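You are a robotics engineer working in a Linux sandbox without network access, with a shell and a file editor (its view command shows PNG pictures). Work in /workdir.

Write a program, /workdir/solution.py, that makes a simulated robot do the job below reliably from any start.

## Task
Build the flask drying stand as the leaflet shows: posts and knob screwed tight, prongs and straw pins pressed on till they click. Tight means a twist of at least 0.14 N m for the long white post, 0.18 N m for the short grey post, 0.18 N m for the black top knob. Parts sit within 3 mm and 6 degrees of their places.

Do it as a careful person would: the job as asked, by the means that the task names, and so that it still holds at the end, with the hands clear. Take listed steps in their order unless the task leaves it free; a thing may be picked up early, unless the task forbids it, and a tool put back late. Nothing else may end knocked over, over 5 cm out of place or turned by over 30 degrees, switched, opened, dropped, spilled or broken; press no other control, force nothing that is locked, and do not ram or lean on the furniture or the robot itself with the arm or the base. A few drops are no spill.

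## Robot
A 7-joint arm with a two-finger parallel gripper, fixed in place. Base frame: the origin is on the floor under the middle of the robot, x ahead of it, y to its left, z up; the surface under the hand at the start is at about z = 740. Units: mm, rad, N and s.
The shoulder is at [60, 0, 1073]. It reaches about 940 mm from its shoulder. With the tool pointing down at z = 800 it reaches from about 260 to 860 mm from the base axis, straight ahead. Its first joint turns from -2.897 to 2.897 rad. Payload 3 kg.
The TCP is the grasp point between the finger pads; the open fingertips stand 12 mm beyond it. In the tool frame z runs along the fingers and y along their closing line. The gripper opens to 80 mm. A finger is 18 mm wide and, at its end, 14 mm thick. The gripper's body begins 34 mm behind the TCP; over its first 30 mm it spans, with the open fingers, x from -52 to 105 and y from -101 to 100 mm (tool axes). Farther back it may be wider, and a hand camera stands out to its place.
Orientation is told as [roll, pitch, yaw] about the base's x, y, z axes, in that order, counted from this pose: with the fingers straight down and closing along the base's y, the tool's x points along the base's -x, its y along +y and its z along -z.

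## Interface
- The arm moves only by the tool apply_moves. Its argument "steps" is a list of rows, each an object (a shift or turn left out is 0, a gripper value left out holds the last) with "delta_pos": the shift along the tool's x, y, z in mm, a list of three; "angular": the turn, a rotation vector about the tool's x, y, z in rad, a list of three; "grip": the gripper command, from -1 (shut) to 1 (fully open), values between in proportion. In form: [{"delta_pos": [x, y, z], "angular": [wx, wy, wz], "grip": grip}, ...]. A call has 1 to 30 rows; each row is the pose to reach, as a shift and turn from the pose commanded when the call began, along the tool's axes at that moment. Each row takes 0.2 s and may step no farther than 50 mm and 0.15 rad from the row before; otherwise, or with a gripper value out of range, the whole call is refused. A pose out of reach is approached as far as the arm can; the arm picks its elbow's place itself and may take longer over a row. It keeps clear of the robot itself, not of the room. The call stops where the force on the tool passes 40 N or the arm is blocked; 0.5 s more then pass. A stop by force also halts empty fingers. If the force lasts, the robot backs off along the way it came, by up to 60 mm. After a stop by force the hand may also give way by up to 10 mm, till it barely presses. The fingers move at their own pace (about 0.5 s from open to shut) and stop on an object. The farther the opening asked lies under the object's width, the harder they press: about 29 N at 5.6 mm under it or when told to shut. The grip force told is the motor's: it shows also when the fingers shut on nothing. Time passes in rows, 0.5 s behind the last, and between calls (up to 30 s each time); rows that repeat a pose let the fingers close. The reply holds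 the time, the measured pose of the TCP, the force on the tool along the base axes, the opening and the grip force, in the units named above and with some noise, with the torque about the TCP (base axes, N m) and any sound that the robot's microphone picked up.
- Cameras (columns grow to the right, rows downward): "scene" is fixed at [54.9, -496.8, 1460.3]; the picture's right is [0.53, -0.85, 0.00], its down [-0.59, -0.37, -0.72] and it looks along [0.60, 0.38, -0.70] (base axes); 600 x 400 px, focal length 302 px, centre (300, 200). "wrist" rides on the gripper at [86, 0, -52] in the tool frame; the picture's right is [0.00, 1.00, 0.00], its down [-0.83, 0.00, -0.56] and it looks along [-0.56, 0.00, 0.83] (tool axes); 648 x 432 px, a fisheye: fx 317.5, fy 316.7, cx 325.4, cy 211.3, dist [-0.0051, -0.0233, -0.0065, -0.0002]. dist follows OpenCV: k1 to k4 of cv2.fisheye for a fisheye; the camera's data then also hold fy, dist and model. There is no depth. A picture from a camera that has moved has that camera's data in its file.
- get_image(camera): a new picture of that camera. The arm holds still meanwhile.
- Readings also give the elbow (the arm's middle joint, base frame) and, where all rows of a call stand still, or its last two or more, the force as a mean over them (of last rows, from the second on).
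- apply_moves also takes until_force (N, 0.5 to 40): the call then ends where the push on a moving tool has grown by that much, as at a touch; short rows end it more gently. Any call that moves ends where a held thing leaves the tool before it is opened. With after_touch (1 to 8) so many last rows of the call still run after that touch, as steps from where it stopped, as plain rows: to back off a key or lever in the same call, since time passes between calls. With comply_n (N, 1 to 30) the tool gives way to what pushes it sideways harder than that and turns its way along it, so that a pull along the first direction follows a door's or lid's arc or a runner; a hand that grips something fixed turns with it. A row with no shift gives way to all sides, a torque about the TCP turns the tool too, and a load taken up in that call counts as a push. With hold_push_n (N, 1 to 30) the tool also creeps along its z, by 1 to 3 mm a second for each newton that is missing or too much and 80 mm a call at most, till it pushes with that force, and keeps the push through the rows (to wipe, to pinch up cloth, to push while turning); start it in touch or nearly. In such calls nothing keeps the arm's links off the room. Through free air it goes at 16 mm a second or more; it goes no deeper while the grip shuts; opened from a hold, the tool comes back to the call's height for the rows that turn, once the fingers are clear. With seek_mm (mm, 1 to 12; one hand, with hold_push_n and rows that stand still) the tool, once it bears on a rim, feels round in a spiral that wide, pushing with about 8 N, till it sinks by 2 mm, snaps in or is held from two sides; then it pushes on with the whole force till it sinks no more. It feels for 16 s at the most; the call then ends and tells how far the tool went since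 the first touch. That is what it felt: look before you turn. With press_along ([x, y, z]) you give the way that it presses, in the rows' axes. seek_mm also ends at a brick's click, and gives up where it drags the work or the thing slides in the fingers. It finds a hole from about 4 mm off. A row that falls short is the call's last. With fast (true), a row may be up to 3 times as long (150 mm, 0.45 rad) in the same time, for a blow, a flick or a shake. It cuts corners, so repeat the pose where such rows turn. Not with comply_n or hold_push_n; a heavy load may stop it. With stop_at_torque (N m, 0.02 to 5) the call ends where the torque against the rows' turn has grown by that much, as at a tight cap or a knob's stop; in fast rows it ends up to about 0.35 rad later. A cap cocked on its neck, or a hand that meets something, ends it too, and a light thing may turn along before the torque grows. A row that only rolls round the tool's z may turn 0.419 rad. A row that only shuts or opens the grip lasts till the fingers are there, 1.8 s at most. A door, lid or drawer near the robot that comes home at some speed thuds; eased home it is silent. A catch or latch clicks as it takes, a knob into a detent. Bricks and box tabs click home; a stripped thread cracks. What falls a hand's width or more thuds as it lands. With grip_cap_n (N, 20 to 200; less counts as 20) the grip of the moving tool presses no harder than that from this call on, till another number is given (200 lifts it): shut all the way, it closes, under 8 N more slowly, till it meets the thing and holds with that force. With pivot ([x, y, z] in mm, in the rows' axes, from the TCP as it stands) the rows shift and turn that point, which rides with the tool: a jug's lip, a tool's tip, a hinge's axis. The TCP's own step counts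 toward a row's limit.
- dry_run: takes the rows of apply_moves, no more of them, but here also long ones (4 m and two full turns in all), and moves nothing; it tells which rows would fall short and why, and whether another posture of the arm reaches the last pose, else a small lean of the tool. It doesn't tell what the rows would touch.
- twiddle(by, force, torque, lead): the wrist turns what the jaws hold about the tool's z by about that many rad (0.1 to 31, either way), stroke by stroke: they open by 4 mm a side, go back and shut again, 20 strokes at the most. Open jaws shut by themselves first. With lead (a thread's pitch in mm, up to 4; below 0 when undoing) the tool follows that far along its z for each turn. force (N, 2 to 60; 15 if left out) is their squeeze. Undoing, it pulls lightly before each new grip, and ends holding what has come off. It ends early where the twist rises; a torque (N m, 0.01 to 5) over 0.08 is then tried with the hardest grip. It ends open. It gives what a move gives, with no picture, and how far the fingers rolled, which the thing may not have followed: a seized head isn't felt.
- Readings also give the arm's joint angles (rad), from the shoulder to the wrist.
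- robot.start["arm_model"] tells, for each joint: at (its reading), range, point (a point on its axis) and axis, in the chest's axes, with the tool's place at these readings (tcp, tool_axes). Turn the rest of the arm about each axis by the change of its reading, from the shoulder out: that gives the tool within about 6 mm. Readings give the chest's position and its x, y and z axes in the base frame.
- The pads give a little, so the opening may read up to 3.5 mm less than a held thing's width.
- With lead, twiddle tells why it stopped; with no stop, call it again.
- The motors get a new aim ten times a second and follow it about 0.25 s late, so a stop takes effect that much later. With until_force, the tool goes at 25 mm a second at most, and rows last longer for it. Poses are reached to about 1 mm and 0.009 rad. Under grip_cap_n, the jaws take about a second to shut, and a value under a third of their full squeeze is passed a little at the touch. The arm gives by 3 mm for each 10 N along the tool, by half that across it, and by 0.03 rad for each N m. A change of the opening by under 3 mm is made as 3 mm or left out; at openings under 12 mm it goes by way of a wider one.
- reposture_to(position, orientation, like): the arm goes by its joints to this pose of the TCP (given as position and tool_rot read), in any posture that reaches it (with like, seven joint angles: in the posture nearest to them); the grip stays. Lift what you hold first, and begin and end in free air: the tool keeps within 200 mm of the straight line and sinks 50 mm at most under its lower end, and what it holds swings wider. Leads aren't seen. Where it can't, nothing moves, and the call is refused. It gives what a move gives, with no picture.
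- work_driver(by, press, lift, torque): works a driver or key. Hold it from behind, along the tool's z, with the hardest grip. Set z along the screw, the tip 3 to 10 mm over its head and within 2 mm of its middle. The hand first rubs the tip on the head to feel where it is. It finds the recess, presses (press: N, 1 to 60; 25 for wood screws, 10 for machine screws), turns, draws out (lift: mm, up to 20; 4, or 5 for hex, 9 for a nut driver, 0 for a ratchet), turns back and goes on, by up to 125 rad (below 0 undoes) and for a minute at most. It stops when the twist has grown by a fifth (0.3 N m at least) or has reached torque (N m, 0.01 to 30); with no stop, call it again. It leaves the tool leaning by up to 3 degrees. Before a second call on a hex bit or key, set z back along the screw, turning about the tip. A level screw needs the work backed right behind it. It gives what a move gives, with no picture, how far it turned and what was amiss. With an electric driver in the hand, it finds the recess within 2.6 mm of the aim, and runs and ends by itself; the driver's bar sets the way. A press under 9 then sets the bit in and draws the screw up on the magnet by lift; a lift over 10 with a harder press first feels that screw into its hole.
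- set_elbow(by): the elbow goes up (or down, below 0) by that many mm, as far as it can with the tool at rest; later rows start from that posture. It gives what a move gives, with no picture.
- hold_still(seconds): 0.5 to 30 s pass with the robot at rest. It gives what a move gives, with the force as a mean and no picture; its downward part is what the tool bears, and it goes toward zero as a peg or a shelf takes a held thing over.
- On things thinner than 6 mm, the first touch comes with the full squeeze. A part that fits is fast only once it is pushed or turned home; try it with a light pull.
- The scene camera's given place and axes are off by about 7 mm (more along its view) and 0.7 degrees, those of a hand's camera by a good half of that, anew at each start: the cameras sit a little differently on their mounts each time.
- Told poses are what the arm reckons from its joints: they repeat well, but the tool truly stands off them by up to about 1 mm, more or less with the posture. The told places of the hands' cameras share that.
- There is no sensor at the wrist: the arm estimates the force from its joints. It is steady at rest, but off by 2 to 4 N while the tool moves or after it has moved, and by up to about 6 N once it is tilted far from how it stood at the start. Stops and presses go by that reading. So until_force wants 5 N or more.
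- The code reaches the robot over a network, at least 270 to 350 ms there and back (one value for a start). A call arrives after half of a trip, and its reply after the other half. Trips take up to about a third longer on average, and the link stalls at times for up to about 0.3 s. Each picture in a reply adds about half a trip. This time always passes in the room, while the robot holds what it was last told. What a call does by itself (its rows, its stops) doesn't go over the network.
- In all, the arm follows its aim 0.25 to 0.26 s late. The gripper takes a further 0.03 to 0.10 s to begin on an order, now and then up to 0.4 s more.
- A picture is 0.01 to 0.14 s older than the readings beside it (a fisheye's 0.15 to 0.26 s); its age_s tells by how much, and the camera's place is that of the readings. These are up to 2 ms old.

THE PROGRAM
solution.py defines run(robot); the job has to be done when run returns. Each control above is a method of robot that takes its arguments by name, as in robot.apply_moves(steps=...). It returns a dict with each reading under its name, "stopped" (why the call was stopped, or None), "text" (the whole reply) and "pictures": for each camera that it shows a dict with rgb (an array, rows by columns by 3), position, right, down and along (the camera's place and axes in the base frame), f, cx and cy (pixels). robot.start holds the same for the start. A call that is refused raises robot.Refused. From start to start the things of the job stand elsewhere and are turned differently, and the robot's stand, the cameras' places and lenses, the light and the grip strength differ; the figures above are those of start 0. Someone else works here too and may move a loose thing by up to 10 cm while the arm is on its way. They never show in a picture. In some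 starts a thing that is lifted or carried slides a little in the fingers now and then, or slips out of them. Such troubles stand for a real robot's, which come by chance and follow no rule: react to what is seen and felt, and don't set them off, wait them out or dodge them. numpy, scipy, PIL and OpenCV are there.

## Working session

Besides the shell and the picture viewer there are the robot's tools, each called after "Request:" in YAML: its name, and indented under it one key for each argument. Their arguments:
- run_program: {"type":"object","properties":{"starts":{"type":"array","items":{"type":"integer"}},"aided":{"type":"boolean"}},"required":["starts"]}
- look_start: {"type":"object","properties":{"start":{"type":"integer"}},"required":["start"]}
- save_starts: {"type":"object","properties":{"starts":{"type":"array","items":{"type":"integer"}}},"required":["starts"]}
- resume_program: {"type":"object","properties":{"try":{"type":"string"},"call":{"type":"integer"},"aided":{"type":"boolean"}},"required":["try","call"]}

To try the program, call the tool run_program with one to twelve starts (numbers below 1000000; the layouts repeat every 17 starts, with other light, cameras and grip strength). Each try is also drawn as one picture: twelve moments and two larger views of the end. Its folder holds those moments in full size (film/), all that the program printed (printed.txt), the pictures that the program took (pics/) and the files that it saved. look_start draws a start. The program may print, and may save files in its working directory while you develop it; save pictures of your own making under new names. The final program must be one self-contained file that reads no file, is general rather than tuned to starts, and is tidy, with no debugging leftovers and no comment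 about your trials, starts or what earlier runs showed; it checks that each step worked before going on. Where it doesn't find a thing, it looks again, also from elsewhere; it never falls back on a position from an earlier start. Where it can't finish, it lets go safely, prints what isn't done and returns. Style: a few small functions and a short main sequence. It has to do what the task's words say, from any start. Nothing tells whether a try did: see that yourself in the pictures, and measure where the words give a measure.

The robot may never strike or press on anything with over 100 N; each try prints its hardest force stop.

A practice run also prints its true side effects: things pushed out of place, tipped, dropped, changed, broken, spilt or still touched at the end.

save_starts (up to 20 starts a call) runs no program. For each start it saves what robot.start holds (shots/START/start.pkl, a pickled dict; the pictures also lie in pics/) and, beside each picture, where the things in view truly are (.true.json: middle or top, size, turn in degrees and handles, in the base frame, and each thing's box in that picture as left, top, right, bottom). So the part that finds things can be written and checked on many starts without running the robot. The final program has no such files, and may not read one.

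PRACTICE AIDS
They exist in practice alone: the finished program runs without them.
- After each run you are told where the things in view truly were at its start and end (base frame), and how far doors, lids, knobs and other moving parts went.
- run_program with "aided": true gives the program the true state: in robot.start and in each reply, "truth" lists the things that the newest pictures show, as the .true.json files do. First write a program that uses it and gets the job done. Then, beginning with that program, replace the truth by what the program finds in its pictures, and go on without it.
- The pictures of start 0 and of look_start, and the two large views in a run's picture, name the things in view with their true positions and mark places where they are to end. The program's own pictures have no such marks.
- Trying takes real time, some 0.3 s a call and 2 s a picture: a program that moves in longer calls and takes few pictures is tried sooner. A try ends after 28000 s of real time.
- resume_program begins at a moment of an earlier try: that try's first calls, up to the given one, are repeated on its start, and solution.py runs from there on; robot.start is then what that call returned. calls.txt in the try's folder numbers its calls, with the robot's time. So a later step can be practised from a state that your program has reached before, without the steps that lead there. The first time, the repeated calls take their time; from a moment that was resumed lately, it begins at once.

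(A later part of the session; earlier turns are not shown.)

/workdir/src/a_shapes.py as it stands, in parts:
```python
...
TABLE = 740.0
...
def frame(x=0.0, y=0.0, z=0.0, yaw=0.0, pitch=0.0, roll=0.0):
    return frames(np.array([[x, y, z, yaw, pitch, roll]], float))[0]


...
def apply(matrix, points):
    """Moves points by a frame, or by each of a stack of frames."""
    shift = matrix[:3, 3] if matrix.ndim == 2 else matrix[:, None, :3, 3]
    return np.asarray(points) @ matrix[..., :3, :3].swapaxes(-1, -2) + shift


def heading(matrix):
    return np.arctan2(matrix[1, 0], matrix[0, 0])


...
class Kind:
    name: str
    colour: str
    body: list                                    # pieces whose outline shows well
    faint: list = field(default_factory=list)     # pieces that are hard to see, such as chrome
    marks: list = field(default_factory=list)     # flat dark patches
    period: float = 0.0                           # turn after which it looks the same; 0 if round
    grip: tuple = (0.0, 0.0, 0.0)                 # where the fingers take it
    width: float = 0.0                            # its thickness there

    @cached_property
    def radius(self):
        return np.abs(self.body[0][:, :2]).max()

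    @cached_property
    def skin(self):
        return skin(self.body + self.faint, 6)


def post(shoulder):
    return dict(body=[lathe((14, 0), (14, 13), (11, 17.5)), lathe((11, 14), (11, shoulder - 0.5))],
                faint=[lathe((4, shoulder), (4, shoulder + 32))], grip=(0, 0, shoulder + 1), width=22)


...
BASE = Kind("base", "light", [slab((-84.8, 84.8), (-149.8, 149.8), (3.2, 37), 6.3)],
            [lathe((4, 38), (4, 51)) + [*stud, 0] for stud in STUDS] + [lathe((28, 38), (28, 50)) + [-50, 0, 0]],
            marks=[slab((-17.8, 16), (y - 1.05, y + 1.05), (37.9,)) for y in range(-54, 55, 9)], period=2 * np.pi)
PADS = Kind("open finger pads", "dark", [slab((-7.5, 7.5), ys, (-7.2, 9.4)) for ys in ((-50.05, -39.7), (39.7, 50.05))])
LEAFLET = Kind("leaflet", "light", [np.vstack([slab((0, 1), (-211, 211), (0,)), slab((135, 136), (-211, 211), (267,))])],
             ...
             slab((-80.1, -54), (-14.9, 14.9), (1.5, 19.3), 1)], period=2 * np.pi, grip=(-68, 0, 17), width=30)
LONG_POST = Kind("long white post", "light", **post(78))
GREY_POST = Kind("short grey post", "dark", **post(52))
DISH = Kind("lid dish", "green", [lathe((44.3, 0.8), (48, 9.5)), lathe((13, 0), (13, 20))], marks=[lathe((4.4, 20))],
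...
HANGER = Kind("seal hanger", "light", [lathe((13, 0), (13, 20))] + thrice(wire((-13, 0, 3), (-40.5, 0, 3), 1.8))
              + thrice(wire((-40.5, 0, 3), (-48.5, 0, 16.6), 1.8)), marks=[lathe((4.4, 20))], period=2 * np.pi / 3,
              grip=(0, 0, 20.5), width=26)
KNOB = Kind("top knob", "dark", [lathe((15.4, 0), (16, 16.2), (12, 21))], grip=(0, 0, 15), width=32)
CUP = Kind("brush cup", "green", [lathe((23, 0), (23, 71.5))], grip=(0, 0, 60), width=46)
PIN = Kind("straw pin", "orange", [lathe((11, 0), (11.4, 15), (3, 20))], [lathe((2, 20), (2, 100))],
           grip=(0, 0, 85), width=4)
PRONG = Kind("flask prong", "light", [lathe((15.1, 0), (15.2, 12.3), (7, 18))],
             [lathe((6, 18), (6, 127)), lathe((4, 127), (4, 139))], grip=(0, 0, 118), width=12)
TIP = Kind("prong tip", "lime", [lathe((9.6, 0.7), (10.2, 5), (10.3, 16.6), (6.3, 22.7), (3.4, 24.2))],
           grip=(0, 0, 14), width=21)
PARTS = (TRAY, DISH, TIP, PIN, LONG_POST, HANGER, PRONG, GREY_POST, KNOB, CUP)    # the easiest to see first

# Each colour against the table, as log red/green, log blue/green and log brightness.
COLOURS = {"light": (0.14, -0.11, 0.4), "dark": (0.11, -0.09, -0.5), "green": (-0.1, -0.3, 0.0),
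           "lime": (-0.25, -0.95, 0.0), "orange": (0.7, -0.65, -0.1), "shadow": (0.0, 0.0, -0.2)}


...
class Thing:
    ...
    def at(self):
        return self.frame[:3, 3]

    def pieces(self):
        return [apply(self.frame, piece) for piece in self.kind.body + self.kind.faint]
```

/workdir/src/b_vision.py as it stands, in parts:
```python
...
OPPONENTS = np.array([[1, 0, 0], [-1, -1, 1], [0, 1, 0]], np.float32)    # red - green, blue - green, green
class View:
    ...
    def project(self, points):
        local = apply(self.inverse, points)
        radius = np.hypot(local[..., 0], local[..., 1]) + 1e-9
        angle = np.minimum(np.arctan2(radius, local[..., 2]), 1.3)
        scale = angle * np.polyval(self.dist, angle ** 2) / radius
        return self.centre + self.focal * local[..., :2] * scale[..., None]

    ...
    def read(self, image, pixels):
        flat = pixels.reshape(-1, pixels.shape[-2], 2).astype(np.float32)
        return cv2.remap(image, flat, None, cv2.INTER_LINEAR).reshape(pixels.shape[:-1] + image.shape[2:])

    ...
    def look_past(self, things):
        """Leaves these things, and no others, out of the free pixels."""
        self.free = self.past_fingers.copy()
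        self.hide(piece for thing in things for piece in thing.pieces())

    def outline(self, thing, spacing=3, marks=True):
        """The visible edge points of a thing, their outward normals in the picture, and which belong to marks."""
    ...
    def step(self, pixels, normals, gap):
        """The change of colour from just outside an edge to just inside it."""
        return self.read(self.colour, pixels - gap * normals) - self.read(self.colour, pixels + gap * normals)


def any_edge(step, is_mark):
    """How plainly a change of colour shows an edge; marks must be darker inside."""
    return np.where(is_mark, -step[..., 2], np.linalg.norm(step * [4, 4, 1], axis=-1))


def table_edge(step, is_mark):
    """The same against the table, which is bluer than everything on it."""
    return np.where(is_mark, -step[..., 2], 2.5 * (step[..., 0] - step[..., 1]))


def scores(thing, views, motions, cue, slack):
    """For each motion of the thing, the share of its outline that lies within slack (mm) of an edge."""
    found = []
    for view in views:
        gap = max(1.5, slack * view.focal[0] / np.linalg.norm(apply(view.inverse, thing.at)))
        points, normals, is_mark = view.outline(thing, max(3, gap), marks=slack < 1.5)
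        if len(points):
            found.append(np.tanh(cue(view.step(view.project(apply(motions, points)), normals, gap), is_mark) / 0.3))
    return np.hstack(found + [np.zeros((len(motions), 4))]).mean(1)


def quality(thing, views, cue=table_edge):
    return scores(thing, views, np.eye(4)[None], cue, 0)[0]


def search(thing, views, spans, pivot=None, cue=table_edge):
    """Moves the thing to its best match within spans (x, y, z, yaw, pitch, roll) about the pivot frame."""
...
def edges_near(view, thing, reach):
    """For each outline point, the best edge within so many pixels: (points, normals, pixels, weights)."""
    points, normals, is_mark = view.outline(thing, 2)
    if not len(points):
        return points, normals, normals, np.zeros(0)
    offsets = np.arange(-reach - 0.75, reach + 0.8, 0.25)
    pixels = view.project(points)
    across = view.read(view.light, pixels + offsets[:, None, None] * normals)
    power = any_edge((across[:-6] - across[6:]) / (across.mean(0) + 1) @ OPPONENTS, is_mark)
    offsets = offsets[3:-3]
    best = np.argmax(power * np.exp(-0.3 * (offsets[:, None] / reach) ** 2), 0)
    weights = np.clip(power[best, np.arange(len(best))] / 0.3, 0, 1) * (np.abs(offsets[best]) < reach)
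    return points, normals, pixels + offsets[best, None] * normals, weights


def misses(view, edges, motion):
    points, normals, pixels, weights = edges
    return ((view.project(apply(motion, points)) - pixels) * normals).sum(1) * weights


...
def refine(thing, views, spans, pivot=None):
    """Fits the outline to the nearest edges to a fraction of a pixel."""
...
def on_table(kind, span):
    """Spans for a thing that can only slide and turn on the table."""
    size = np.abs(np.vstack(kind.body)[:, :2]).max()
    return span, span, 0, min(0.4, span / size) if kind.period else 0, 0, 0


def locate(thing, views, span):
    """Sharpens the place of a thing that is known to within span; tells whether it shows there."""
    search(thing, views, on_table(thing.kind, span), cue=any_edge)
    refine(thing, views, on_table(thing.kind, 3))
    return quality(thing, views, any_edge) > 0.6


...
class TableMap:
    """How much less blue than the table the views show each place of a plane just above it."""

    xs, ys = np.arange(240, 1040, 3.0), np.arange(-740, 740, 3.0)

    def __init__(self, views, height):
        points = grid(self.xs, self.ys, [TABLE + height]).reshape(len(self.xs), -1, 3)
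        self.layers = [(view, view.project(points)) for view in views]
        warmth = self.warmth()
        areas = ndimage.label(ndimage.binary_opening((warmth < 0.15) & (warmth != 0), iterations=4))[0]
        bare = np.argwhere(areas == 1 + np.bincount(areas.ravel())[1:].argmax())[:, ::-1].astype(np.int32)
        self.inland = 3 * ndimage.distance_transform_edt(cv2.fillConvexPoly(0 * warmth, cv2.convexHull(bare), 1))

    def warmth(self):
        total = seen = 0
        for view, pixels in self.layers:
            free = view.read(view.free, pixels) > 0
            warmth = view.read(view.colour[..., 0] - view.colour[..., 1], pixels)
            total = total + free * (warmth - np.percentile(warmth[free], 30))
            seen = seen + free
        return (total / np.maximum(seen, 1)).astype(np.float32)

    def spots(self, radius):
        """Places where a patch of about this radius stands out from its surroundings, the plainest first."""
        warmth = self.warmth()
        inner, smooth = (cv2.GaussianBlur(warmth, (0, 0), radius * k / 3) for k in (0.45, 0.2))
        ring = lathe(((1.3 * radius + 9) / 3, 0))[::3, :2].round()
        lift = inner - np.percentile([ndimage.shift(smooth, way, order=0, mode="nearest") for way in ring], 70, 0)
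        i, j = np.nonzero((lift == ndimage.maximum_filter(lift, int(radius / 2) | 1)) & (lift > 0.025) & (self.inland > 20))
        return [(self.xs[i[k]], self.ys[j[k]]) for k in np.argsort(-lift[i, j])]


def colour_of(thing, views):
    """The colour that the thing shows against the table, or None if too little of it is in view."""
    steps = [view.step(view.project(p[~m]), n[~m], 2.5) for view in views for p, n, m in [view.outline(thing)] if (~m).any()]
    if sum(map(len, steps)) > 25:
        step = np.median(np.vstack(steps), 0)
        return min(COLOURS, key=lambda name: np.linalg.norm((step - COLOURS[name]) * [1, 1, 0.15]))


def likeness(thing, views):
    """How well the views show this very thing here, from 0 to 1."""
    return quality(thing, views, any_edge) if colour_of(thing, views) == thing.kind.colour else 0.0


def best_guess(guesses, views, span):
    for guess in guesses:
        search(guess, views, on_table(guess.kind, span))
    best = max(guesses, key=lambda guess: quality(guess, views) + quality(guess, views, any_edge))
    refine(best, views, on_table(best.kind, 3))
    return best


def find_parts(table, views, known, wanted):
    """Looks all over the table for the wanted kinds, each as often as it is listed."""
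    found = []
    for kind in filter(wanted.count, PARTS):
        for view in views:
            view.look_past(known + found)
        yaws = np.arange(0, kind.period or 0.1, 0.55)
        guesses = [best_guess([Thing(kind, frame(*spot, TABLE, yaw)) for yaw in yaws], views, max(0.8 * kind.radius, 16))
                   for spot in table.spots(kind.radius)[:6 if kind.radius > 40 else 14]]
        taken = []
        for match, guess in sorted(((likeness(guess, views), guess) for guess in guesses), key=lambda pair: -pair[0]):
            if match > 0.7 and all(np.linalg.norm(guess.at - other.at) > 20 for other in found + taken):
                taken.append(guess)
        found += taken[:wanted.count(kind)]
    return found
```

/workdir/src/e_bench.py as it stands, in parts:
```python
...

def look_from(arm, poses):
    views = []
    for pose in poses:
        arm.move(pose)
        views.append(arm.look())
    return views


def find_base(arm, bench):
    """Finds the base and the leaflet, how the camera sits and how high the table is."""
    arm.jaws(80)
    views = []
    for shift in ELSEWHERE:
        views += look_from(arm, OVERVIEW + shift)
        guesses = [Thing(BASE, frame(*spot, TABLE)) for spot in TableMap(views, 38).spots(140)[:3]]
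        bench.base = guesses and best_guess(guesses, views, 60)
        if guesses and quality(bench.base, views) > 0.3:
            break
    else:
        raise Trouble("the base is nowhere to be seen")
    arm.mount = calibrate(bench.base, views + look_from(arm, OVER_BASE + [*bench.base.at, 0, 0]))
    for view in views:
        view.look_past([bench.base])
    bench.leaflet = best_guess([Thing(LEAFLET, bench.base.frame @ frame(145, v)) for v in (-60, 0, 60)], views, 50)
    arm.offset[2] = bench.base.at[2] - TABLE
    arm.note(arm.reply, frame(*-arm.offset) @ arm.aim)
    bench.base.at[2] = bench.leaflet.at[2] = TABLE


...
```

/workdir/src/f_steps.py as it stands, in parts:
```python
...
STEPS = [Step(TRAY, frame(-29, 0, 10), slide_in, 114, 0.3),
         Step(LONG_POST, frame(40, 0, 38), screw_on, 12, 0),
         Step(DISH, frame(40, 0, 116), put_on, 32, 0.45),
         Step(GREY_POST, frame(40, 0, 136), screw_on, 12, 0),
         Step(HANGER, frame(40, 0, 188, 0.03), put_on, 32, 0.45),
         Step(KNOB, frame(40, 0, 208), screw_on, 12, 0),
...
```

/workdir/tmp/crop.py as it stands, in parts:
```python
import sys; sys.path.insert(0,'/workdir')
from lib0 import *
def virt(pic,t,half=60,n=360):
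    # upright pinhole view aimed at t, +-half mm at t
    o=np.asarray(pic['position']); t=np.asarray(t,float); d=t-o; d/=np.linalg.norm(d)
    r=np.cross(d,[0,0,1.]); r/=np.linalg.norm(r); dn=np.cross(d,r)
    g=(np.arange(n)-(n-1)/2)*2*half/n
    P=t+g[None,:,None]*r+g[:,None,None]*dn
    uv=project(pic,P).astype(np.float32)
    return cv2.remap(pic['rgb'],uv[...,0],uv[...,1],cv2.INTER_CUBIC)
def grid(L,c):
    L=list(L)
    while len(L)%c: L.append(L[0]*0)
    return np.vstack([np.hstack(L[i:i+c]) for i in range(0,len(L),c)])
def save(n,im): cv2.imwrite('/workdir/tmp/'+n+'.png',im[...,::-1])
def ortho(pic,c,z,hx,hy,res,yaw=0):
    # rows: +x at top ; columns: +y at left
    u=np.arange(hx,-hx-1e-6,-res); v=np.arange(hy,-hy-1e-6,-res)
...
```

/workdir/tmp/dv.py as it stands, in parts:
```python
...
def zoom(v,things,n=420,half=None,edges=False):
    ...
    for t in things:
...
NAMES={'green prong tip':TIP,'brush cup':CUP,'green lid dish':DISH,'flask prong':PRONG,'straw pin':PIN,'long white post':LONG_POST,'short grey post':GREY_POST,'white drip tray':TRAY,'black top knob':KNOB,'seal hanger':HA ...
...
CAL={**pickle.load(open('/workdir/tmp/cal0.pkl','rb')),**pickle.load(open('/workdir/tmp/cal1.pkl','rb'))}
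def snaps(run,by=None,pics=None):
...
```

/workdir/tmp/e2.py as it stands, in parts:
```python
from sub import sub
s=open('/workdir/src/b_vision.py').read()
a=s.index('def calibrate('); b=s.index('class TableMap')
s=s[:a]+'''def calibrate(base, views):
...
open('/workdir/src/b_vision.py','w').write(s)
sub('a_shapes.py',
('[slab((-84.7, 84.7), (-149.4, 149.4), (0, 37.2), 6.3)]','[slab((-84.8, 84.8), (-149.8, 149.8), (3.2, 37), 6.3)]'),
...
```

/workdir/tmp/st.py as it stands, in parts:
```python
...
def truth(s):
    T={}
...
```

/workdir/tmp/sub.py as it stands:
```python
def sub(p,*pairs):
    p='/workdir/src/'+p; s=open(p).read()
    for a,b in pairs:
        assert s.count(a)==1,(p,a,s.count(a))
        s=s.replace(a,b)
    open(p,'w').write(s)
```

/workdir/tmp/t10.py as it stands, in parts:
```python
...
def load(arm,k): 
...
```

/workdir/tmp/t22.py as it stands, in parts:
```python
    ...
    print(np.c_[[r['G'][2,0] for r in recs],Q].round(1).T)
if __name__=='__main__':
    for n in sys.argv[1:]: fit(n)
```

View /workdir/tmp/a.png

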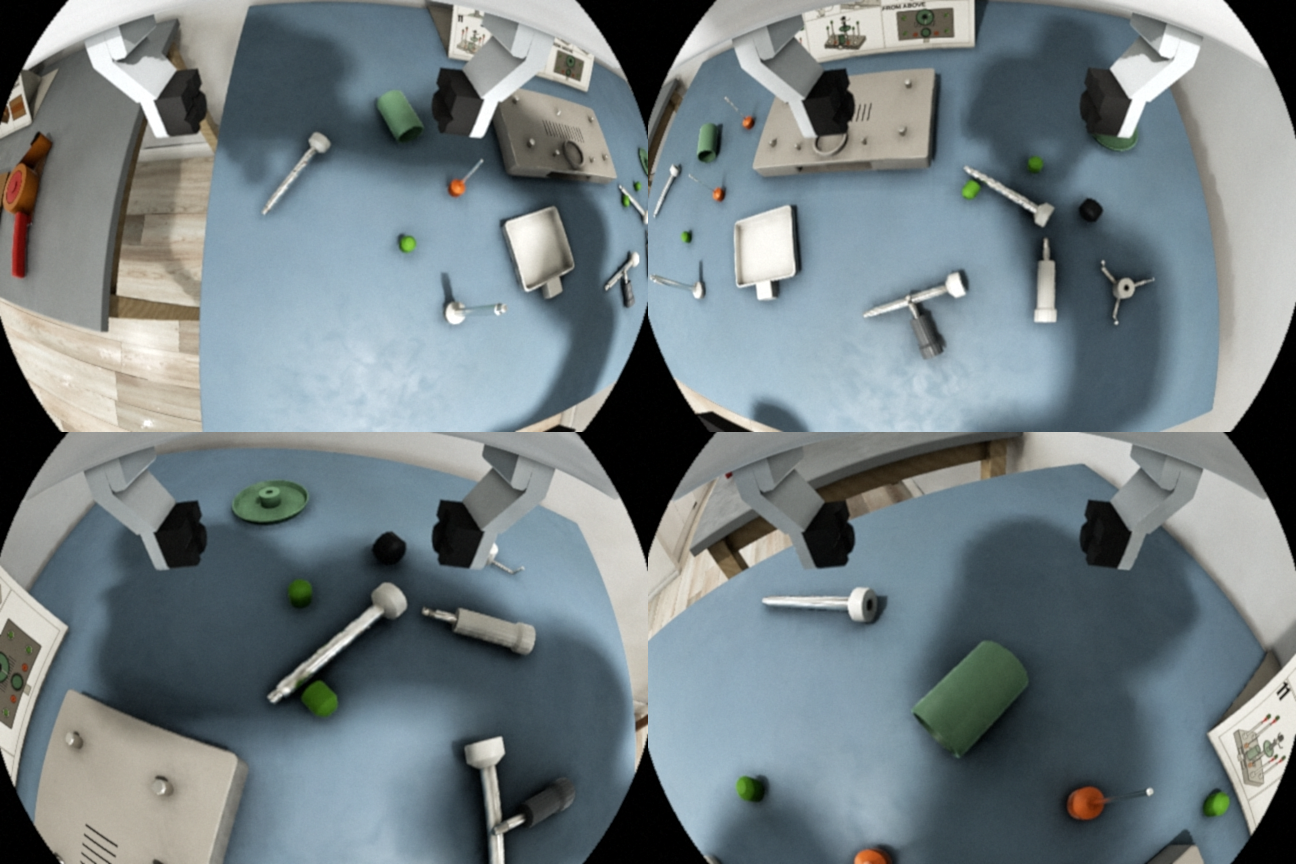

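```bash
cd /workdir/tmp && cat > e3.py <<'EOF'
from sub import sub
sub('a_shapes.py',
('''    width: float = 0.0                            # its thickness there
''','''    width: float = 0.0                            # its thickness there
    upright: object = None                        # for a fallen part: the part as a Thing in this frame
'''),
('''        return np.abs(self.body[0][:, :2]).max()
''','''        return np.abs(self.body[0][:, 1]).max()
'''),
('''LONG_POST = Kind("long white post", "light", **post(78))
GREY_POST = Kind("short grey post", "dark", **post(52))''','''LONG_POST = Kind("long white post", "light", **post(78))
GREY_POST = Kind("short grey post", "grey", **post(52))'''),
('Kind("top knob", "dark"','Kind("top knob", "black"'),('Kind("open finger pads", "dark"','Kind("open finger pads", "black"'),
('HANGER, PRONG, GREY_POST, KNOB, CUP)','HANGER, PRONG, KNOB, GREY_POST, CUP)'),
('''COLOURS = {"light": (0.14, -0.11, 0.4), "dark": (0.11, -0.09, -0.5), "green": (-0.1, -0.3, 0.0),
           "lime": (-0.25, -0.95, 0.0), "orange": (0.7, -0.65, -0.1), "shadow": (0.0, 0.0, -0.2)}
''','''COLOURS = {"light": (0.14, -0.11, 0.4), "grey": (0.1, -0.07, -0.5), "black": (0.12, -0.08, -1.15),
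           "green": (-0.1, -0.3, -0.1), "lime": (-0.25, -0.95, 0.0), "orange": (0.7, -0.65, -0.1), "shadow": (0, 0, -0.15)}
'''),
('''        return [apply(self.frame, piece) for piece in self.kind.body + self.kind.faint]
''','''        return [apply(self.frame, piece) for piece in self.kind.body + self.kind.faint]


def fallen(kind, slope, grip):
    """The part lying on its side with its top toward -x, to be taken so far from its foot."""
    part = Thing(kind, frame(pitch=-np.pi / 2 - slope) @ frame(z=-np.vstack(kind.body)[:, 2].mean()))
    part.at[2] -= np.vstack(part.pieces())[:, 2].min()
    return Kind(kind.name, kind.colour, part.pieces(), period=2 * np.pi, grip=tuple(apply(part.frame, (0, 0, grip))),
                width=kind.width, upright=part)


FALLEN = {kind: fallen(kind, slope, grip) for kind, slope, grip in [
    (LONG_POST, 0.047, 45), (GREY_POST, 0.078, 42), (KNOB, 0, 11), (CUP, 0, 48), (PIN, 0.11, 42), (PRONG, 0.08, 48), (TIP, 0, 12)]}
'''))
sub('b_vision.py',
('''def any_edge(step, is_mark):
    """How plainly a change of colour shows an edge; marks must be darker inside."""
    return np.where(is_mark, -step[..., 2], np.linalg.norm(step * [4, 4, 1], axis=-1))


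def table_edge(step, is_mark):
    """The same against the table, which is bluer than everything on it."""
    return np.where(is_mark, -step[..., 2], 2.5 * (step[..., 0] - step[..., 1]))
''','''def any_edge(step, kind):
    """How plainly a change of colour shows an edge."""
    return np.linalg.norm(step * [4, 4, 1], axis=-1)


def table_edge(step, kind):
    """The same against the table, which is bluer than everything on it and brighter than the dark parts."""
    return step @ np.float32([2.5, -2.5, -0.4 * (kind.colour in ("grey", "black"))])


def plainness(step, is_mark, cue, kind):
    return np.where(is_mark, -step[..., 2], cue(step, kind))
'''),
('''            found.append(np.tanh(cue(view.step(view.project(apply(motions, points)), normals, gap), is_mark) / 0.3))
''','''            step = view.step(view.project(apply(motions, points)), normals, gap)
            found.append(np.tanh(plainness(step, is_mark, cue, thing.kind) / 0.3))
'''),
('''any_edge((across[:-6] - across[6:]) / (across.mean(0) + 1) @ OPPONENTS, is_mark)''','''plainness((across[:-6] - across[6:]) / (across.mean(0) + 1) @ OPPONENTS, is_mark, any_edge, thing.kind)'''),
('''    """How much less blue than the table the views show each place of a plane just above it."""''','''    """How much the views show each place of a plane just above the table to differ from it."""'''),
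('''        warmth = self.warmth()
        areas = ndimage.label(ndimage.binary_opening((warmth < 0.15) & (warmth != 0), iterations=4))[0]
''','''        contrast = self.contrast(BASE)
        areas = ndimage.label(ndimage.binary_opening((contrast < 0.37) & (contrast != 0), iterations=4))[0]
'''),
('cv2.fillConvexPoly(0 * warmth,','cv2.fillConvexPoly(0 * contrast,'),
('''    def warmth(self):''','''    def contrast(self, kind):'''),
('''            warmth = view.read(view.colour[..., 0] - view.colour[..., 1], pixels)
            total = total + free * (warmth - np.percentile(warmth[free], 30))
''','''            layer = view.read(table_edge(view.colour, kind), pixels)
            total = total + free * (layer - np.percentile(layer[free], 30))
'''),
('''    def spots(self, radius):
        """Places where a patch of about this radius stands out from its surroundings, the plainest first."""
        warmth = self.warmth()
        inner, smooth = (cv2.GaussianBlur(warmth, (0, 0), radius * k / 3) for k in (0.45, 0.2))
''','''    def spots(self, kind):
        """Places where a patch of about this kind's size stands out from its surroundings, the plainest first."""
        contrast, radius = self.contrast(kind), kind.radius
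        inner, smooth = (cv2.GaussianBlur(contrast, (0, 0), radius * k / 3) for k in (0.45, 0.2))
'''),
('(lift > 0.025)','(lift > 0.06)'),
('[1, 1, 0.15]','[1, 1, 0.22]'),
('table.spots(kind.radius)','table.spots(kind)'))
sub('e_bench.py',('.spots(140)','.spots(BASE)'))
EOF
python e3.py; cat > t30.py <<'EOF'
from dv import *
import time
def final(run):
    S=[s for s in snaps(run,['look_from'])][-6:]
    return S,pickle.load(open(f'/workdir/runs/{run}/truth.pkl','rb'))
def misfit(t,V):
    e=[edges_near(v,t,2.5) for v in V]; m=np.hstack([np.abs(((v.project(p)-px)*n).sum(1))+2*(1-np.minimum(w*2,1)) for v,(p,n,px,w) in zip(V,e) if len(p)]); return np.minimum(m,2).mean()
if __name__=='__main__':
  for run in sys.argv[1:]:
    S,T=final(run); V=[s['view'] for s in S]
    for v in V: v.look_past(S[0]['fixed'])
    for x in T:
        if x['name'] not in NAMES or NAMES[x['name']] not in (TIP,KNOB): continue
        kind=NAMES[x['name']]; t0=time.time()
        up=best_guess([Thing(kind,frame(*x['centre'][:2],TABLE))],V,16)
        G=[Thing(FALLEN[kind],frame(*x['centre'][:2],TABLE,y)) for y in np.arange(0,6.28,0.785)]
        for g in G: search(g,V,on_table(g.kind,16)); refine(g,V,on_table(g.kind,3))
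        G.sort(key=lambda g:misfit(g,V))
        print(run,kind.name,x['tilt'],'up %.2f %.2f m %.2f'%(quality(up,V),quality(up,V,any_edge),misfit(up,V)),'|',*['%.2f %.2f m %.2f y%.1f|'%(quality(g,V),quality(g,V,any_edge),misfit(g,V),heading(g.frame)) for g in G[:4]],round(time.time()-t0))
EOF
python t30.py 024_start9 023_start0 024_start14
```

```text
024_start9 prong tip 0 up 0.92 0.92 m 0.31 | 0.87 0.92 m 0.67 y1.4| 0.88 0.92 m 0.69 y1.3| 0.89 0.92 m 0.69 y-1.8| 0.89 0.92 m 0.70 y-1.9| 2
024_start9 prong tip 90 up 0.94 0.95 m 0.80 | 0.95 0.95 m 0.49 y-0.6| 0.95 0.95 m 0.50 y-0.6| 0.95 0.95 m 0.64 y2.6| 0.95 0.95 m 0.64 y2.5| 1
024_start9 prong tip 0 up 0.94 0.94 m 0.32 | 0.94 0.95 m 0.65 y1.8| 0.94 0.95 m 0.66 y1.9| 0.94 0.95 m 0.67 y1.7| 0.93 0.95 m 0.69 y-1.1| 2
024_start9 top knob 90 up 0.79 0.88 m 0.70 | 0.85 0.93 m 0.46 y-0.8| 0.85 0.93 m 0.47 y-0.7| 0.84 0.92 m 0.50 y2.4| 0.84 0.92 m 0.56 y2.3| 1
024_start9 prong tip 0 up 0.92 0.94 m 0.35 | 0.93 0.94 m 0.63 y3.0| 0.93 0.94 m 0.63 y-3.0| 0.93 0.94 m 0.64 y-3.0| 0.92 0.94 m 0.68 y-0.1| 1
023_start0 prong tip 0 up 0.93 0.94 m 0.25 | 0.93 0.94 m 0.58 y3.1| 0.93 0.94 m 0.59 y-2.3| 0.93 0.94 m 0.59 y-2.3| 0.91 0.94 m 0.61 y1.0| 2
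023_start0 prong tip 90 up 0.95 0.95 m 0.46 | 0.95 0.95 m 0.22 y-2.2| 0.95 0.95 m 0.24 y-2.2| 0.95 0.95 m 0.24 y-2.3| 0.94 0.95 m 0.40 y1.0| 1
023_start0 prong tip 0 up 0.95 0.95 m 0.20 | 0.94 0.95 m 0.62 y2.0| 0.94 0.95 m 0.64 y1.9| 0.94 0.95 m 0.66 y-1.3| 0.94 0.95 m 0.78 y-2.9| 1
023_start0 prong tip 0 up 0.94 0.95 m 0.21 | 0.94 0.95 m 0.58 y-1.8| 0.94 0.95 m 0.61 y-1.6| 0.93 0.95 m 0.61 y1.6| 0.93 0.95 m 0.62 y1.7| 1
023_start0 top knob 0 up 0.91 0.94 m 0.18 | 0.82 0.87 m 1.02 y-1.6| 0.81 0.87 m 1.04 y1.6| 0.82 0.87 m 1.06 y-1.7| 0.82 0.89 m 1.06 y0.7| 1
024_start14 prong tip 0 up 0.95 0.95 m 0.23 | 0.92 0.95 m 0.62 y-1.8| 0.93 0.95 m 0.66 y1.4| 0.92 0.95 m 0.68 y1.3| 0.93 0.95 m 0.72 y-2.3| 1
024_start14 prong tip 0 up 0.96 0.96 m 0.22 | 0.95 0.96 m 0.64 y-1.6| 0.95 0.96 m 0.66 y-1.5| 0.93 0.96 m 0.72 y1.5| 0.93 0.96 m 0.72 y1.3| 1
024_start14 prong tip 0 up 0.94 0.95 m 0.20 | 0.91 0.94 m 0.66 y-1.4| 0.93 0.95 m 0.66 y1.8| 0.93 0.95 m 0.66 y1.7| 0.92 0.94 m 0.67 y-1.3| 2
024_start14 prong tip 0 up 0.92 0.92 m 0.21 | 0.92 0.92 m 0.58 y1.6| 0.92 0.92 m 0.60 y1.7| 0.92 0.92 m 0.61 y-1.3| 0.92 0.92 m 0.61 y-1.3| 2
```

```bash
cd /workdir/tmp && cat > e3.py <<'EOF'
from sub import sub
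s=open('/workdir/src/b_vision.py').read()
s=s[:s.index('def best_guess(')]+'''def merit(thing, views):
    """How exactly the outline fits, for choosing among guesses that are much alike."""
    found = [(view, edges_near(view, thing, 2.5)) for view in views]
    errors = np.hstack([np.abs(misses(view, edges, np.eye(4))) + np.maximum(2 - 4 * edges[3], 0) for view, edges in found])
    return quality(thing, views) + quality(thing, views, any_edge) - np.minimum(np.r_[errors, 2], 2).mean()


def best_guess(guesses, views, span):
    for guess in guesses:
        search(guess, views, on_table(guess.kind, span))
    best = sorted(guesses, key=lambda guess: quality(guess, views) + quality(guess, views, any_edge))[-3:]
    for guess in best:
        refine(guess, views, on_table(guess.kind, 3))
    return max(best, key=lambda guess: merit(guess, views))


def guess_at(spot, kind, views):
    """The best fit of a kind near a spot on the table, whichever way it is turned."""
    span = max(0.8 * kind.radius, 22 if kind.upright else 16)
    yaws = np.arange(0, kind.period, 1.4 * on_table(kind, span)[3]) if kind.period else [0]
    return best_guess([Thing(kind, frame(*spot, TABLE, yaw)) for yaw in yaws], views, span)


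def find_parts(table, views, known, wanted, may_lie):
    """Looks all over the table for the wanted kinds, each as often as it is listed."""
    found = []
    for kind in filter(wanted.count, PARTS):
        for view in views:
            view.look_past(known + found)
        poses = [kind, FALLEN[kind]] if may_lie and kind in FALLEN else [kind]
        guesses = [guess_at(spot, pose, views) for spot in table.spots(kind)[:6 if kind.radius > 40 else 14] for pose in poses]
        taken = []
        for guess in sorted(guesses, key=lambda guess: -merit(guess, views)):
            if likeness(guess, views) > 0.7 and all(np.linalg.norm(guess.at - other.at) > 20 for other in found + taken):
                taken.append(guess)
        found += taken[:wanted.count(kind)]
    return found
'''
open('/workdir/src/b_vision.py','w').write(s)
EOF
python e3.py; cat > t31.py <<'EOF'
from t30 import *
for run in sys.argv[1:]:
    S,T=final(run); V=[s['view'] for s in S]; t0=time.time()
    for v in V: v.look_past(S[0]['fixed'])
    F=find_parts(TableMap(V,10),V,S[0]['fixed'],[s.kind for s in STEPS],True); print(run,len(F),round(time.time()-t0))
    for f in F:
        for v in V: v.look_past(S[0]['fixed']+[g for g in F if g is not f])
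        P=np.vstack(f.pieces()); k=f.kind.upright.kind if f.kind.upright else f.kind; fr=f.frame@f.kind.upright.frame if f.kind.upright else f.frame
        c=apply(fr,[0,0,np.vstack(k.body+k.faint)[:,2].max()/2]); x=min((x for x in T if NAMES.get(x['name']) is k),key=lambda x:np.linalg.norm(x['centre']-c),default=None)
        print('  ',f.kind.name,'LYING' if f.kind.upright else '',c.round(),'y%.1f l %.2f m %.2f'%(heading(f.frame),likeness(f,V),merit(f,V)),x and ((x['centre']-c).round(),x['tilt']),'<<<<' if not x or np.linalg.norm(x['centre']-c)>8 or (x['tilt']>20)!=bool(f.kind.upright) else '')
EOF
(python t31.py 024_start14 > o1.txt 2>&1 &); python t31.py 024_start9; sleep 5; cat o1.txt
```

```text
024_start9 17 168
   drip tray  [517. -10. 750.] y0.2 l 0.96 m 1.30 (array([-14.,  -2.,   0.]), 0) <<<<
   lid dish  [ 723. -564.  750.] y0.0 l 0.93 m 1.48 (array([-1.,  0.,  0.]), 0) 
   prong tip  [ 644. -422.  752.] y0.0 l 0.94 m 1.55 (array([-1.,  1., -0.]), 0) 
   prong tip  [528. 217. 752.] y0.0 l 0.92 m 1.52 (array([-1.,  1., -0.]), 0) 
   prong tip  [864.  25. 752.] y0.0 l 0.94 m 1.50 (array([-1.,  1., -0.]), 0) 
   prong tip LYING [ 603. -328.  750.] y-0.6 l 0.95 m 1.49 (array([-2.,  1., -0.]), 90) 
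   straw pin  [763. 106. 790.] y0.0 l 0.95 m 1.66 (array([-2.,  1.,  0.]), 0) 
   straw pin  [612. 133. 790.] y0.0 l 0.96 m 1.65 (array([-2.,  0.,  0.]), 0) 
   long white post LYING [ 478. -426.  752.] y3.1 l 0.96 m 1.61 (array([-1.,  1., -0.]), 93) 
   seal hanger  [ 460. -538.  750.] y1.8 l 0.84 m 1.12 (array([  2., -11.,   0.]), 0) <<<<
   flask prong LYING [ 601. -377.  751.] y-2.2 l 0.98 m 1.39 (array([-1.,  1.,  0.]), 95) 
   flask prong LYING [ 453. -251.  751.] y-1.2 l 0.94 m 1.29 (array([-1.,  0., -1.]), 95) 
   flask prong LYING [629. 372. 751.] y-0.6 l 0.96 m 1.24 (array([-2., -0.,  0.]), 95) 
   flask prong  [432. 154. 810.] y0.0 l 0.89 m 0.84 (array([-1.,  0., -0.]), 0) 
   top knob LYING [ 571. -494.  756.] y-0.7 l 0.93 m 1.34 (array([-2.,  0.,  0.]), 90) 
   short grey post LYING [ 421. -268.  752.] y-2.8 l 0.78 m 0.52 (array([-1.,  3.,  5.]), 85) 
   brush cup LYING [725. 211. 763.] y0.4 l 0.98 m 1.38 (array([-1.,  1.,  0.]), 90) 
```

```bash
cd /workdir/tmp && cat o1.txt; cat > t15.py <<'EOF'
from dv import *
import time,collections
# re-run take_stock's detection on the view sets of recorded runs: t15.py first|later runs
def sets(run):
    SN=pickle.load(open(f'/workdir/runs/{run}/snaps.pkl','rb')); G=[]
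    for a,b in zip(SN,SN[1:]+[None]):
        if a['by']=='look_from': G.append(a['pic'])
        if G and (b is None or b['by']!='look_from'):
            if b: yield G,b['pic']
            G=[]
for run in sys.argv[2:]:
    for n,(G,nx) in enumerate(sets(run)):
        if (n==0)!=(sys.argv[1]=='first') or n>2: continue
        G=G[10:16] if n==0 and run not in CAL else G[:6]
        S=list(snaps(run,pics=G+[nx])); nxt=S[-1]; views=[s['view'] for s in S[:6]]
        for v in views: v.look_past(nxt['fixed'])
        wanted=[s.kind for s in STEPS[nxt['done']:]]; t0=time.time()
        F=find_parts(TableMap(views,10),views,nxt['fixed'],wanted,n>0)
        d=[min([np.linalg.norm(f.at-t.at) for t in nxt['loose'] if t.kind is f.kind]+[99]) for f in F]
        miss=collections.Counter(k.name for k in wanted)-collections.Counter(f.kind.name for f in F)
        print(run,G[0],len(wanted),len(F),round(time.time()-t0),dict(miss),[(f.kind.name,bool(f.kind.upright),f.at.round()) for f,x in zip(F,d) if x>5],flush=True)
EOF
(python t15.py first 020_start{1,2,3,4,7,8} 023_start{0,3,9,14} > o1.txt 2>&1 &); python t15.py first 022_start{9,10,11,12,13,14,15,16,17,22}; sleep 10; cat o1.txt
```

```text
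024_start14 16 185
   drip tray  [486. 326. 750.] y-1.6 l 0.97 m 1.32 (array([ 0., 13.,  0.]), 0) <<<<
   lid dish  [ 714. -394.  750.] y0.0 l 0.96 m 1.54 (array([-0.,  1.,  0.]), 0) 
   prong tip  [593. 103. 752.] y0.0 l 0.96 m 1.69 (array([-1.,  1., -0.]), 0) 
   prong tip  [ 597. -392.  752.] y0.0 l 0.94 m 1.66 (array([ 0.,  1., -0.]), 0) 
   prong tip  [626. 312. 752.] y0.0 l 0.95 m 1.65 (array([ 0.,  1., -0.]), 0) 
   prong tip  [ 507. -250.  752.] y0.0 l 0.92 m 1.62 (array([-1.,  1., -0.]), 0) 
   straw pin  [810. 199. 790.] y0.0 l 0.95 m 1.69 (array([-0.,  1.,  0.]), 0) 
   straw pin  [654. 395. 790.] y0.0 l 0.95 m 1.68 (array([-0.,  1.,  0.]), 0) 
   long white post LYING [ 550. -358.  752.] y3.1 l 0.97 m 1.62 (array([-1.,  1., -0.]), 93) 
   seal hanger  [463. -52. 750.] y1.8 l 0.95 m 1.50 (array([  2., -11.,   0.]), 0) <<<<
   flask prong  [ 873. -392.  810.] y0.0 l 0.93 m 1.31 (array([-1.,  1., -0.]), 0) 
   flask prong LYING [ 715. -209.  751.] y2.8 l 0.98 m 1.29 (array([-1.,  2.,  0.]), 95) 
   flask prong LYING [436. 206. 751.] y-0.7 l 0.97 m 1.22 (array([-0., -0.,  0.]), 95) 
   flask prong  [401. 115. 810.] y0.0 l 0.92 m 1.16 (array([-1.,  0., -0.]), 0) 
   top knob  [ 457. -212.  750.] y0.0 l 0.94 m 1.69 None <<<<
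   brush cup LYING [668. 215. 763.] y0.4 l 0.98 m 1.52 (array([0., 1., 0.]), 90) 
022_start9 1 17 17 35 {} []
022_start10 1 17 17 31 {} []
022_start11 1 17 17 40 {} []
022_start12 1 17 17 43 {} []
022_start13 1 17 17 29 {} []
022_start14 1 17 17 45 {} []
022_start15 1 17 17 44 {} []
022_start16 1 17 17 39 {} []
022_start17 1 17 17 48 {} []
022_start22 1 17 17 44 {} []
020_start1 1 17 17 34 {} []
020_start2 1 17 17 32 {} []
020_start3 1 17 17 42 {} []
020_start4 1 17 17 41 {} []
020_start7 1 17 17 34 {} []
020_start8 1 17 17 40 {} []
023_start0 11 17 17 44 {} []
023_start3 11 17 17 44 {} []
023_start9 11 17 17 42 {} []
023_start14 11 17 17 42 {} []
```

```bash
cd /workdir/tmp && (timeout 570 python t15.py later 022_start{12,13,9} > o1.txt 2>&1 &); cat > t32.py <<'EOF'
from t30 import *
S,T=final('024_start14'); V=[s['view'] for s in S]
known=S[0]['fixed']
for v in V: v.look_past(known)
tm=TableMap(V,10); print([np.round(s) for s in tm.spots(GREY_POST) if np.hypot(s[0]-660,s[1]+268)<60])
for spot in [(660,-268),(655,-285),(665,-255)]:
    g=guess_at(spot,FALLEN[GREY_POST],V); steps=np.vstack([v.step(v.project(p[~m]), n[~m], 2.5) for v in V for p, n, m in [v.outline(g)] if (~m).any()])
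    print(g.at,heading(g.frame),colour_of(g,V),np.median(steps,0),quality(g,V),quality(g,V,any_edge),merit(g,V))
save('a',np.hstack([zoom(v,[g],n=300,half=70) for v in V[1:5]]))
EOF
python t32.py
```

```text
[array([ 651., -299.]), array([ 666., -269.])]
[ 650.67 -288.69  740.  ] -2.0264766403504333 light [ 0.15 -0.11  0.16] 0.7921542223342055 0.9470362764271462 1.3174757714404806
[ 650.68 -288.62  740.  ] -2.0266027750574502 light [ 0.15 -0.11  0.16] 0.793608909217166 0.9469516266879241 1.317474128710474
[ 650.7  -288.55  740.  ] -2.0276389988821433 light [ 0.15 -0.11  0.14] 0.7951556328069238 0.9471667425281158 1.3205390863110071
```

View /workdir/tmp/a.png

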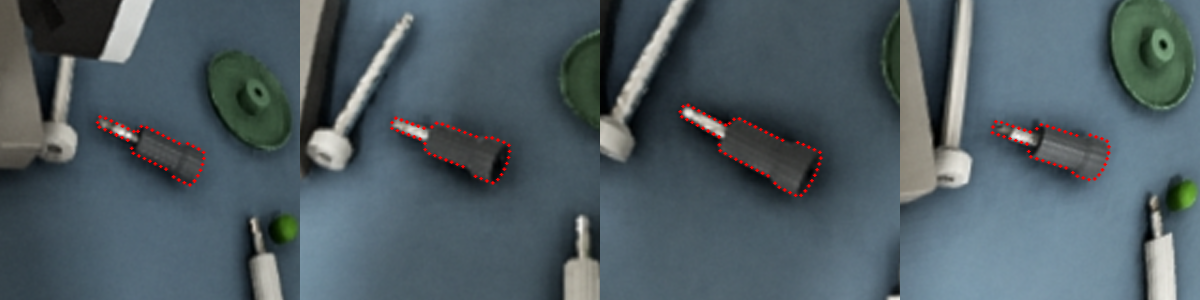

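```bash
cd /workdir/tmp && cat > t33.py <<'EOF'
from t30 import *
import collections
def step2(t,V,o):
    if t.kind.upright: t=Thing(t.kind.upright.kind,t.frame@t.kind.upright.frame)
    st=[v.read(v.colour,(v.project(p[~m])-2.5*n[~m])[None])[0]-v.read(v.colour,(v.project(p[~m])+o*n[~m])[None])[0] for v in V for p,n,m in [v.outline(t)] if (~m).any()]
    return np.median(np.vstack(st),0) if st else np.zeros(3)
acc=collections.defaultdict(list)
for run in list(CAL)[::2]+['023_start0']:
    S=[]
    for s in snaps(run):
        if s['by']=='look_from': S.append(s)
        else: break
    W=s['loose']; fixed=s['fixed']; V=[x['view'] for x in (S[:6] if run in CAL else S[10:16])]
    for t in W:
        for v in V: v.look_past(fixed+[o for o in W if o is not t])
        locate(t,V,5); acc[t.kind.name].append(step2(t,V,7))
    for v in V: v.look_past(fixed+W)
    tm=TableMap(V,10)
    for kind in (PRONG,KNOB,GREY_POST,HANGER):
        for sp in tm.spots(kind)[:6]:
            g=guess_at(sp,kind,V)
            if quality(g,V,any_edge)>0.6: print('false',run,kind.name,g.at.round(),'%.2f'%quality(g,V,any_edge),step2(g,V,2.5),step2(g,V,7),'merit %.2f'%merit(g,V))
for run in ['024_start9','024_start14']:
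    S,T=final(run); V=[s['view'] for s in S]
    for v in V: v.look_past(S[0]['fixed'])
    for x in T:
        if x['tilt']>20:
            k=NAMES[x['name']]; G=[guess_at(np.array(x['centre'][:2])+d,FALLEN[k],V) for d in ([(0,0)] if k is not PRONG else [(40,40),(-40,40),(40,-40),(-40,-40)])]; g=max(G,key=lambda g:merit(g,V)); print('lying',k.name,step2(g,V,7),'%.2f'%merit(g,V))
for k,v in acc.items(): print(k,np.min(v,0),np.median(v,0),np.max(v,0))
EOF
timeout 570 python t33.py; cat o1.txt
```

```text
false 020_start1 flask prong [800. 306. 740.] 0.71 [ 0.26 -0.11 -0.26] [ 0.28 -0.1  -0.38] merit -0.64
false 020_start1 flask prong [677. 319. 740.] 0.86 [ 0.4  -0.2  -0.24] [ 0.4  -0.2  -0.36] merit -0.29
false 020_start1 flask prong [678. 322. 740.] 0.67 [ 0.26 -0.11 -0.19] [ 0.26 -0.11 -0.28] merit -0.78
false 020_start1 top knob [800. 311. 740.] 0.65 [ 0.23 -0.08 -0.13] [ 0.21 -0.09 -0.18] merit -0.72
false 020_start1 top knob [645. 547. 740.] 0.66 [ 0.   -0.02 -0.44] [ 0.   -0.03 -0.5 ] merit 0.22
false 020_start1 top knob [765. -61. 740.] 0.63 [ 0.06 -0.08  0.06] [ 0.09 -0.08 -0.11] merit -0.26
false 020_start7 flask prong [586.  91. 740.] 0.68 [ 0.21 -0.07 -0.18] [ 0.22 -0.07 -0.26] merit -0.76
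false 020_start7 flask prong [668. 124. 740.] 0.73 [ 0.16 -0.06 -0.3 ] [ 0.16 -0.06 -0.41] merit -0.78
false 020_start7 flask prong [669. 124. 740.] 0.74 [ 0.16 -0.06 -0.27] [ 0.17 -0.06 -0.37] merit -0.71
false 020_start7 flask prong [591.  93. 740.] 0.72 [ 0.16 -0.06 -0.25] [ 0.16 -0.05 -0.38] merit -0.61
false 020_start7 seal hanger [ 559. -388.  740.] 0.70 [ 0.05 -0.04 -0.03] [ 0.06 -0.04 -0.16] merit 0.60
false 022_start11 flask prong [852.  81. 740.] 0.72 [ 0.25 -0.05 -0.41] [ 0.25 -0.04 -0.74] merit -0.79
false 022_start11 flask prong [634. 285. 740.] 0.61 [ 0.17 -0.04 -0.23] [ 0.17 -0.05 -0.32] merit -0.91
false 022_start11 flask prong [856.  81. 740.] 0.77 [ 0.29 -0.14 -0.34] [ 0.3  -0.12 -0.49] merit -0.63
false 022_start11 flask prong [852.  82. 740.] 0.71 [ 0.25 -0.05 -0.4 ] [ 0.25 -0.04 -0.7 ] merit -0.80
false 022_start11 flask prong [637. 288. 740.] 0.80 [ 0.3  -0.13 -0.27] [ 0.31 -0.12 -0.37] merit -0.42
false 022_start11 top knob [ 668. -161.  740.] 0.74 [ 0.01 -0.03 -1.32] [ 0.01 -0.03 -1.46] merit 0.71
false 022_start11 top knob [ 743. -161.  740.] 0.71 [-0.   -0.02 -1.26] [-0.   -0.02 -1.36] merit 0.39
false 022_start15 flask prong [723. 325. 740.] 0.73 [ 0.23 -0.08 -0.21] [ 0.24 -0.07 -0.32] merit -0.57
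false 022_start15 flask prong [723. 323. 740.] 0.86 [ 0.35 -0.11 -0.17] [ 0.34 -0.11 -0.35] merit -0.22
false 022_start15 flask prong [622. 284. 740.] 0.76 [ 0.2  -0.05 -0.26] [ 0.2  -0.05 -0.4 ] merit -0.60
false 022_start15 flask prong [621. 285. 740.] 0.76 [ 0.25 -0.07 -0.24] [ 0.25 -0.07 -0.34] merit -0.61
false 022_start15 top knob [722. 324. 740.] 0.80 [ 0.27 -0.09 -0.13] [ 0.29 -0.1  -0.2 ] merit -0.34
false 022_start15 top knob [721. 318. 740.] 0.66 [ 0.14 -0.04 -0.22] [ 0.14 -0.03 -0.31] merit -0.73
false 020_start2 flask prong [715. 309. 740.] 0.74 [ 0.22 -0.1  -0.19] [ 0.22 -0.1  -0.27] merit -0.57
false 020_start2 flask prong [658. 274. 740.] 0.79 [ 0.3  -0.14 -0.25] [ 0.29 -0.14 -0.4 ] merit -0.37
false 020_start2 flask prong [657. 272. 740.] 0.85 [ 0.37 -0.2  -0.22] [ 0.37 -0.19 -0.35] merit -0.32
false 020_start2 short grey post [ 948. -124.  740.] 0.62 [ 0.05 -0.07 -0.69] [ 0.05 -0.06 -0.79] merit 0.29
false 020_start8 flask prong [622. 303. 740.] 0.64 [ 0.25 -0.08 -0.18] [ 0.25 -0.08 -0.27] merit -0.76
false 020_start8 flask prong [593. 255. 740.] 0.71 [ 0.16 -0.06 -0.26] [ 0.16 -0.05 -0.37] merit -0.60
false 020_start8 flask prong [591. 253. 740.] 0.87 [ 0.36 -0.17 -0.41] [ 0.37 -0.16 -0.51] merit -0.25
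false 020_start8 top knob [808. -62. 740.] 0.65 [ 0.01 -0.04 -0.86] [ 0.01 -0.04 -1.13] merit -0.05
false 020_start8 short grey post [ 861. -193.  740.] 0.73 [ 0.08 -0.12 -0.82] [ 0.09 -0.12 -1.02] merit 0.59
false 020_start8 short grey post [ 887. -200.  740.] 0.65 [ 0.01 -0.02 -0.59] [ 0.01 -0.02 -0.83] merit 0.09
false 022_start12 flask prong [638. 276. 740.] 0.63 [ 0.17 -0.05 -0.26] [ 0.17 -0.05 -0.35] merit -0.93
false 022_start12 flask prong [637. 275. 740.] 0.70 [ 0.24 -0.1  -0.24] [ 0.26 -0.1  -0.36] merit -0.74
false 022_start12 flask prong [698. 404. 740.] 0.86 [ 0.49 -0.22 -0.18] [ 0.49 -0.22 -0.33] merit -0.25
false 022_start12 top knob [700. 402. 740.] 0.66 [ 0.16 -0.05 -0.19] [ 0.15 -0.05 -0.24] merit -0.77
false 022_start12 top knob [ 982. -129.  740.] 0.60 [ 0.04 -0.06 -0.52] [ 0.05 -0.04 -0.87] merit -0.09
false 022_start12 top knob [697. 400. 740.] 0.61 [ 0.1  -0.02 -0.23] [ 0.11 -0.02 -0.31] merit -0.83
false 022_start12 seal hanger [ 981. -130.  740.] 0.71 [-0.01 -0.   -0.45] [-0.01 -0.   -0.48] merit -0.41
false 022_start16 flask prong [611. 177. 740.] 0.80 [ 0.35 -0.13 -0.28] [ 0.37 -0.13 -0.39] merit -0.43
false 022_start16 flask prong [709. 202. 740.] 0.86 [ 0.49 -0.23 -0.26] [ 0.48 -0.23 -0.41] merit -0.22
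false 022_start16 flask prong [611. 177. 740.] 0.78 [ 0.31 -0.13 -0.28] [ 0.32 -0.12 -0.39] merit -0.49
false 022_start16 flask prong [711. 203. 740.] 0.73 [ 0.34 -0.13 -0.27] [ 0.35 -0.12 -0.39] merit -0.60
false 022_start16 top knob [613. 179. 740.] 0.60 [ 0.11 -0.03 -0.19] [ 0.1  -0.02 -0.29] merit -0.78
false 022_start16 top knob [613. 179. 740.] 0.60 [ 0.11 -0.03 -0.19] [ 0.1  -0.02 -0.29] merit -0.78
false 022_start16 short grey post [ 720. -164.  740.] 0.71 [-0.01 -0.01 -0.99] [ 0.   -0.01 -1.13] merit 0.14
false 023_start0 flask prong [673. 199. 740.] 0.67 [ 0.17 -0.06 -0.21] [ 0.14 -0.05 -0.34] merit -0.77
false 023_start0 flask prong [666. 200. 740.] 0.64 [ 0.14 -0.04 -0.22] [ 0.13 -0.04 -0.33] merit -0.85
false 023_start0 flask prong [718. 252. 740.] 0.72 [ 0.3  -0.1  -0.19] [ 0.28 -0.1  -0.28] merit -0.70
false 023_start0 flask prong [718. 250. 740.] 0.83 [ 0.34 -0.12 -0.22] [ 0.35 -0.12 -0.32] merit -0.35
false 023_start0 flask prong [719. 248. 740.] 0.79 [ 0.3  -0.12 -0.18] [ 0.29 -0.12 -0.27] merit -0.48
false 023_start0 top knob [718. 252. 740.] 0.65 [ 0.17 -0.05 -0.15] [ 0.22 -0.05 -0.23] merit -0.69
false 023_start0 top knob [669. 202. 740.] 0.63 [ 0.09 -0.03 -0.15] [ 0.09 -0.03 -0.25] merit -0.59
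false 023_start0 seal hanger [ 732. -312.  740.] 0.76 [ 0.05 -0.03  0.05] [ 0.06 -0.04 -0.06] merit 0.68
lying prong tip [-0.27 -1.07  0.16] 1.41
lying brush cup [-0.09 -0.3   0.05] 1.38
lying flask prong [ 0.16 -0.11  0.52] 1.23
lying flask prong [ 0.18 -0.14  0.96] 1.34
lying flask prong [ 0.16 -0.12  0.62] 1.25
lying long white post [ 0.18 -0.15  0.51] 1.60
lying short grey post [ 0.1  -0.07 -0.27] 0.44
lying top knob [ 0.08 -0.05 -1.25] 1.35
lying brush cup [-0.06 -0.3   0.27] 1.51
lying flask prong [ 0.18 -0.14  0.58] 1.18
lying flask prong [ 0.19 -0.15  0.62] 1.28
lying long white post [ 0.2  -0.15  0.57] 1.60
lying short grey post [ 0.15 -0.1  -0.23] 1.32
drip tray [ 0.12 -0.15  0.16] [ 0.15 -0.12  0.31] [ 0.18 -0.1   0.36]
lid dish [-0.11 -0.38 -0.21] [-0.11 -0.36 -0.13] [-0.1  -0.33 -0.04]
prong tip [-0.32 -1.2  -0.26] [-0.28 -1.11 -0.02] [-0.25 -0.95  0.15]
straw pin [ 0.76 -0.8  -0.63] [ 0.86 -0.73 -0.32] [ 0.9  -0.58 -0.18]
long white post [ 0.15 -0.17  0.39] [ 0.18 -0.13  0.42] [ 0.2  -0.13  0.56]
seal hanger [ 0.1  -0.13  0.06] [ 0.13 -0.1   0.19] [ 0.17 -0.08  0.38]
flask prong [ 0.13 -0.17  0.22] [ 0.18 -0.14  0.42] [ 0.2  -0.11  0.58]
short grey post [ 0.1  -0.09 -0.7 ] [ 0.11 -0.07 -0.57] [ 0.12 -0.05 -0.42]
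top knob [ 0.09 -0.1  -1.51] [ 0.12 -0.08 -1.37] [ 0.15 -0.07 -1.21]
brush cup [-0.18 -0.32 -0.67] [-0.13 -0.28 -0.33] [-0.12 -0.24 -0.17]
022_start12 21 17 17 184 {} [('top knob', False, array([ 648., -260.,  740.])), ('short grey post', False, array([407., 242., 740.]))]
```

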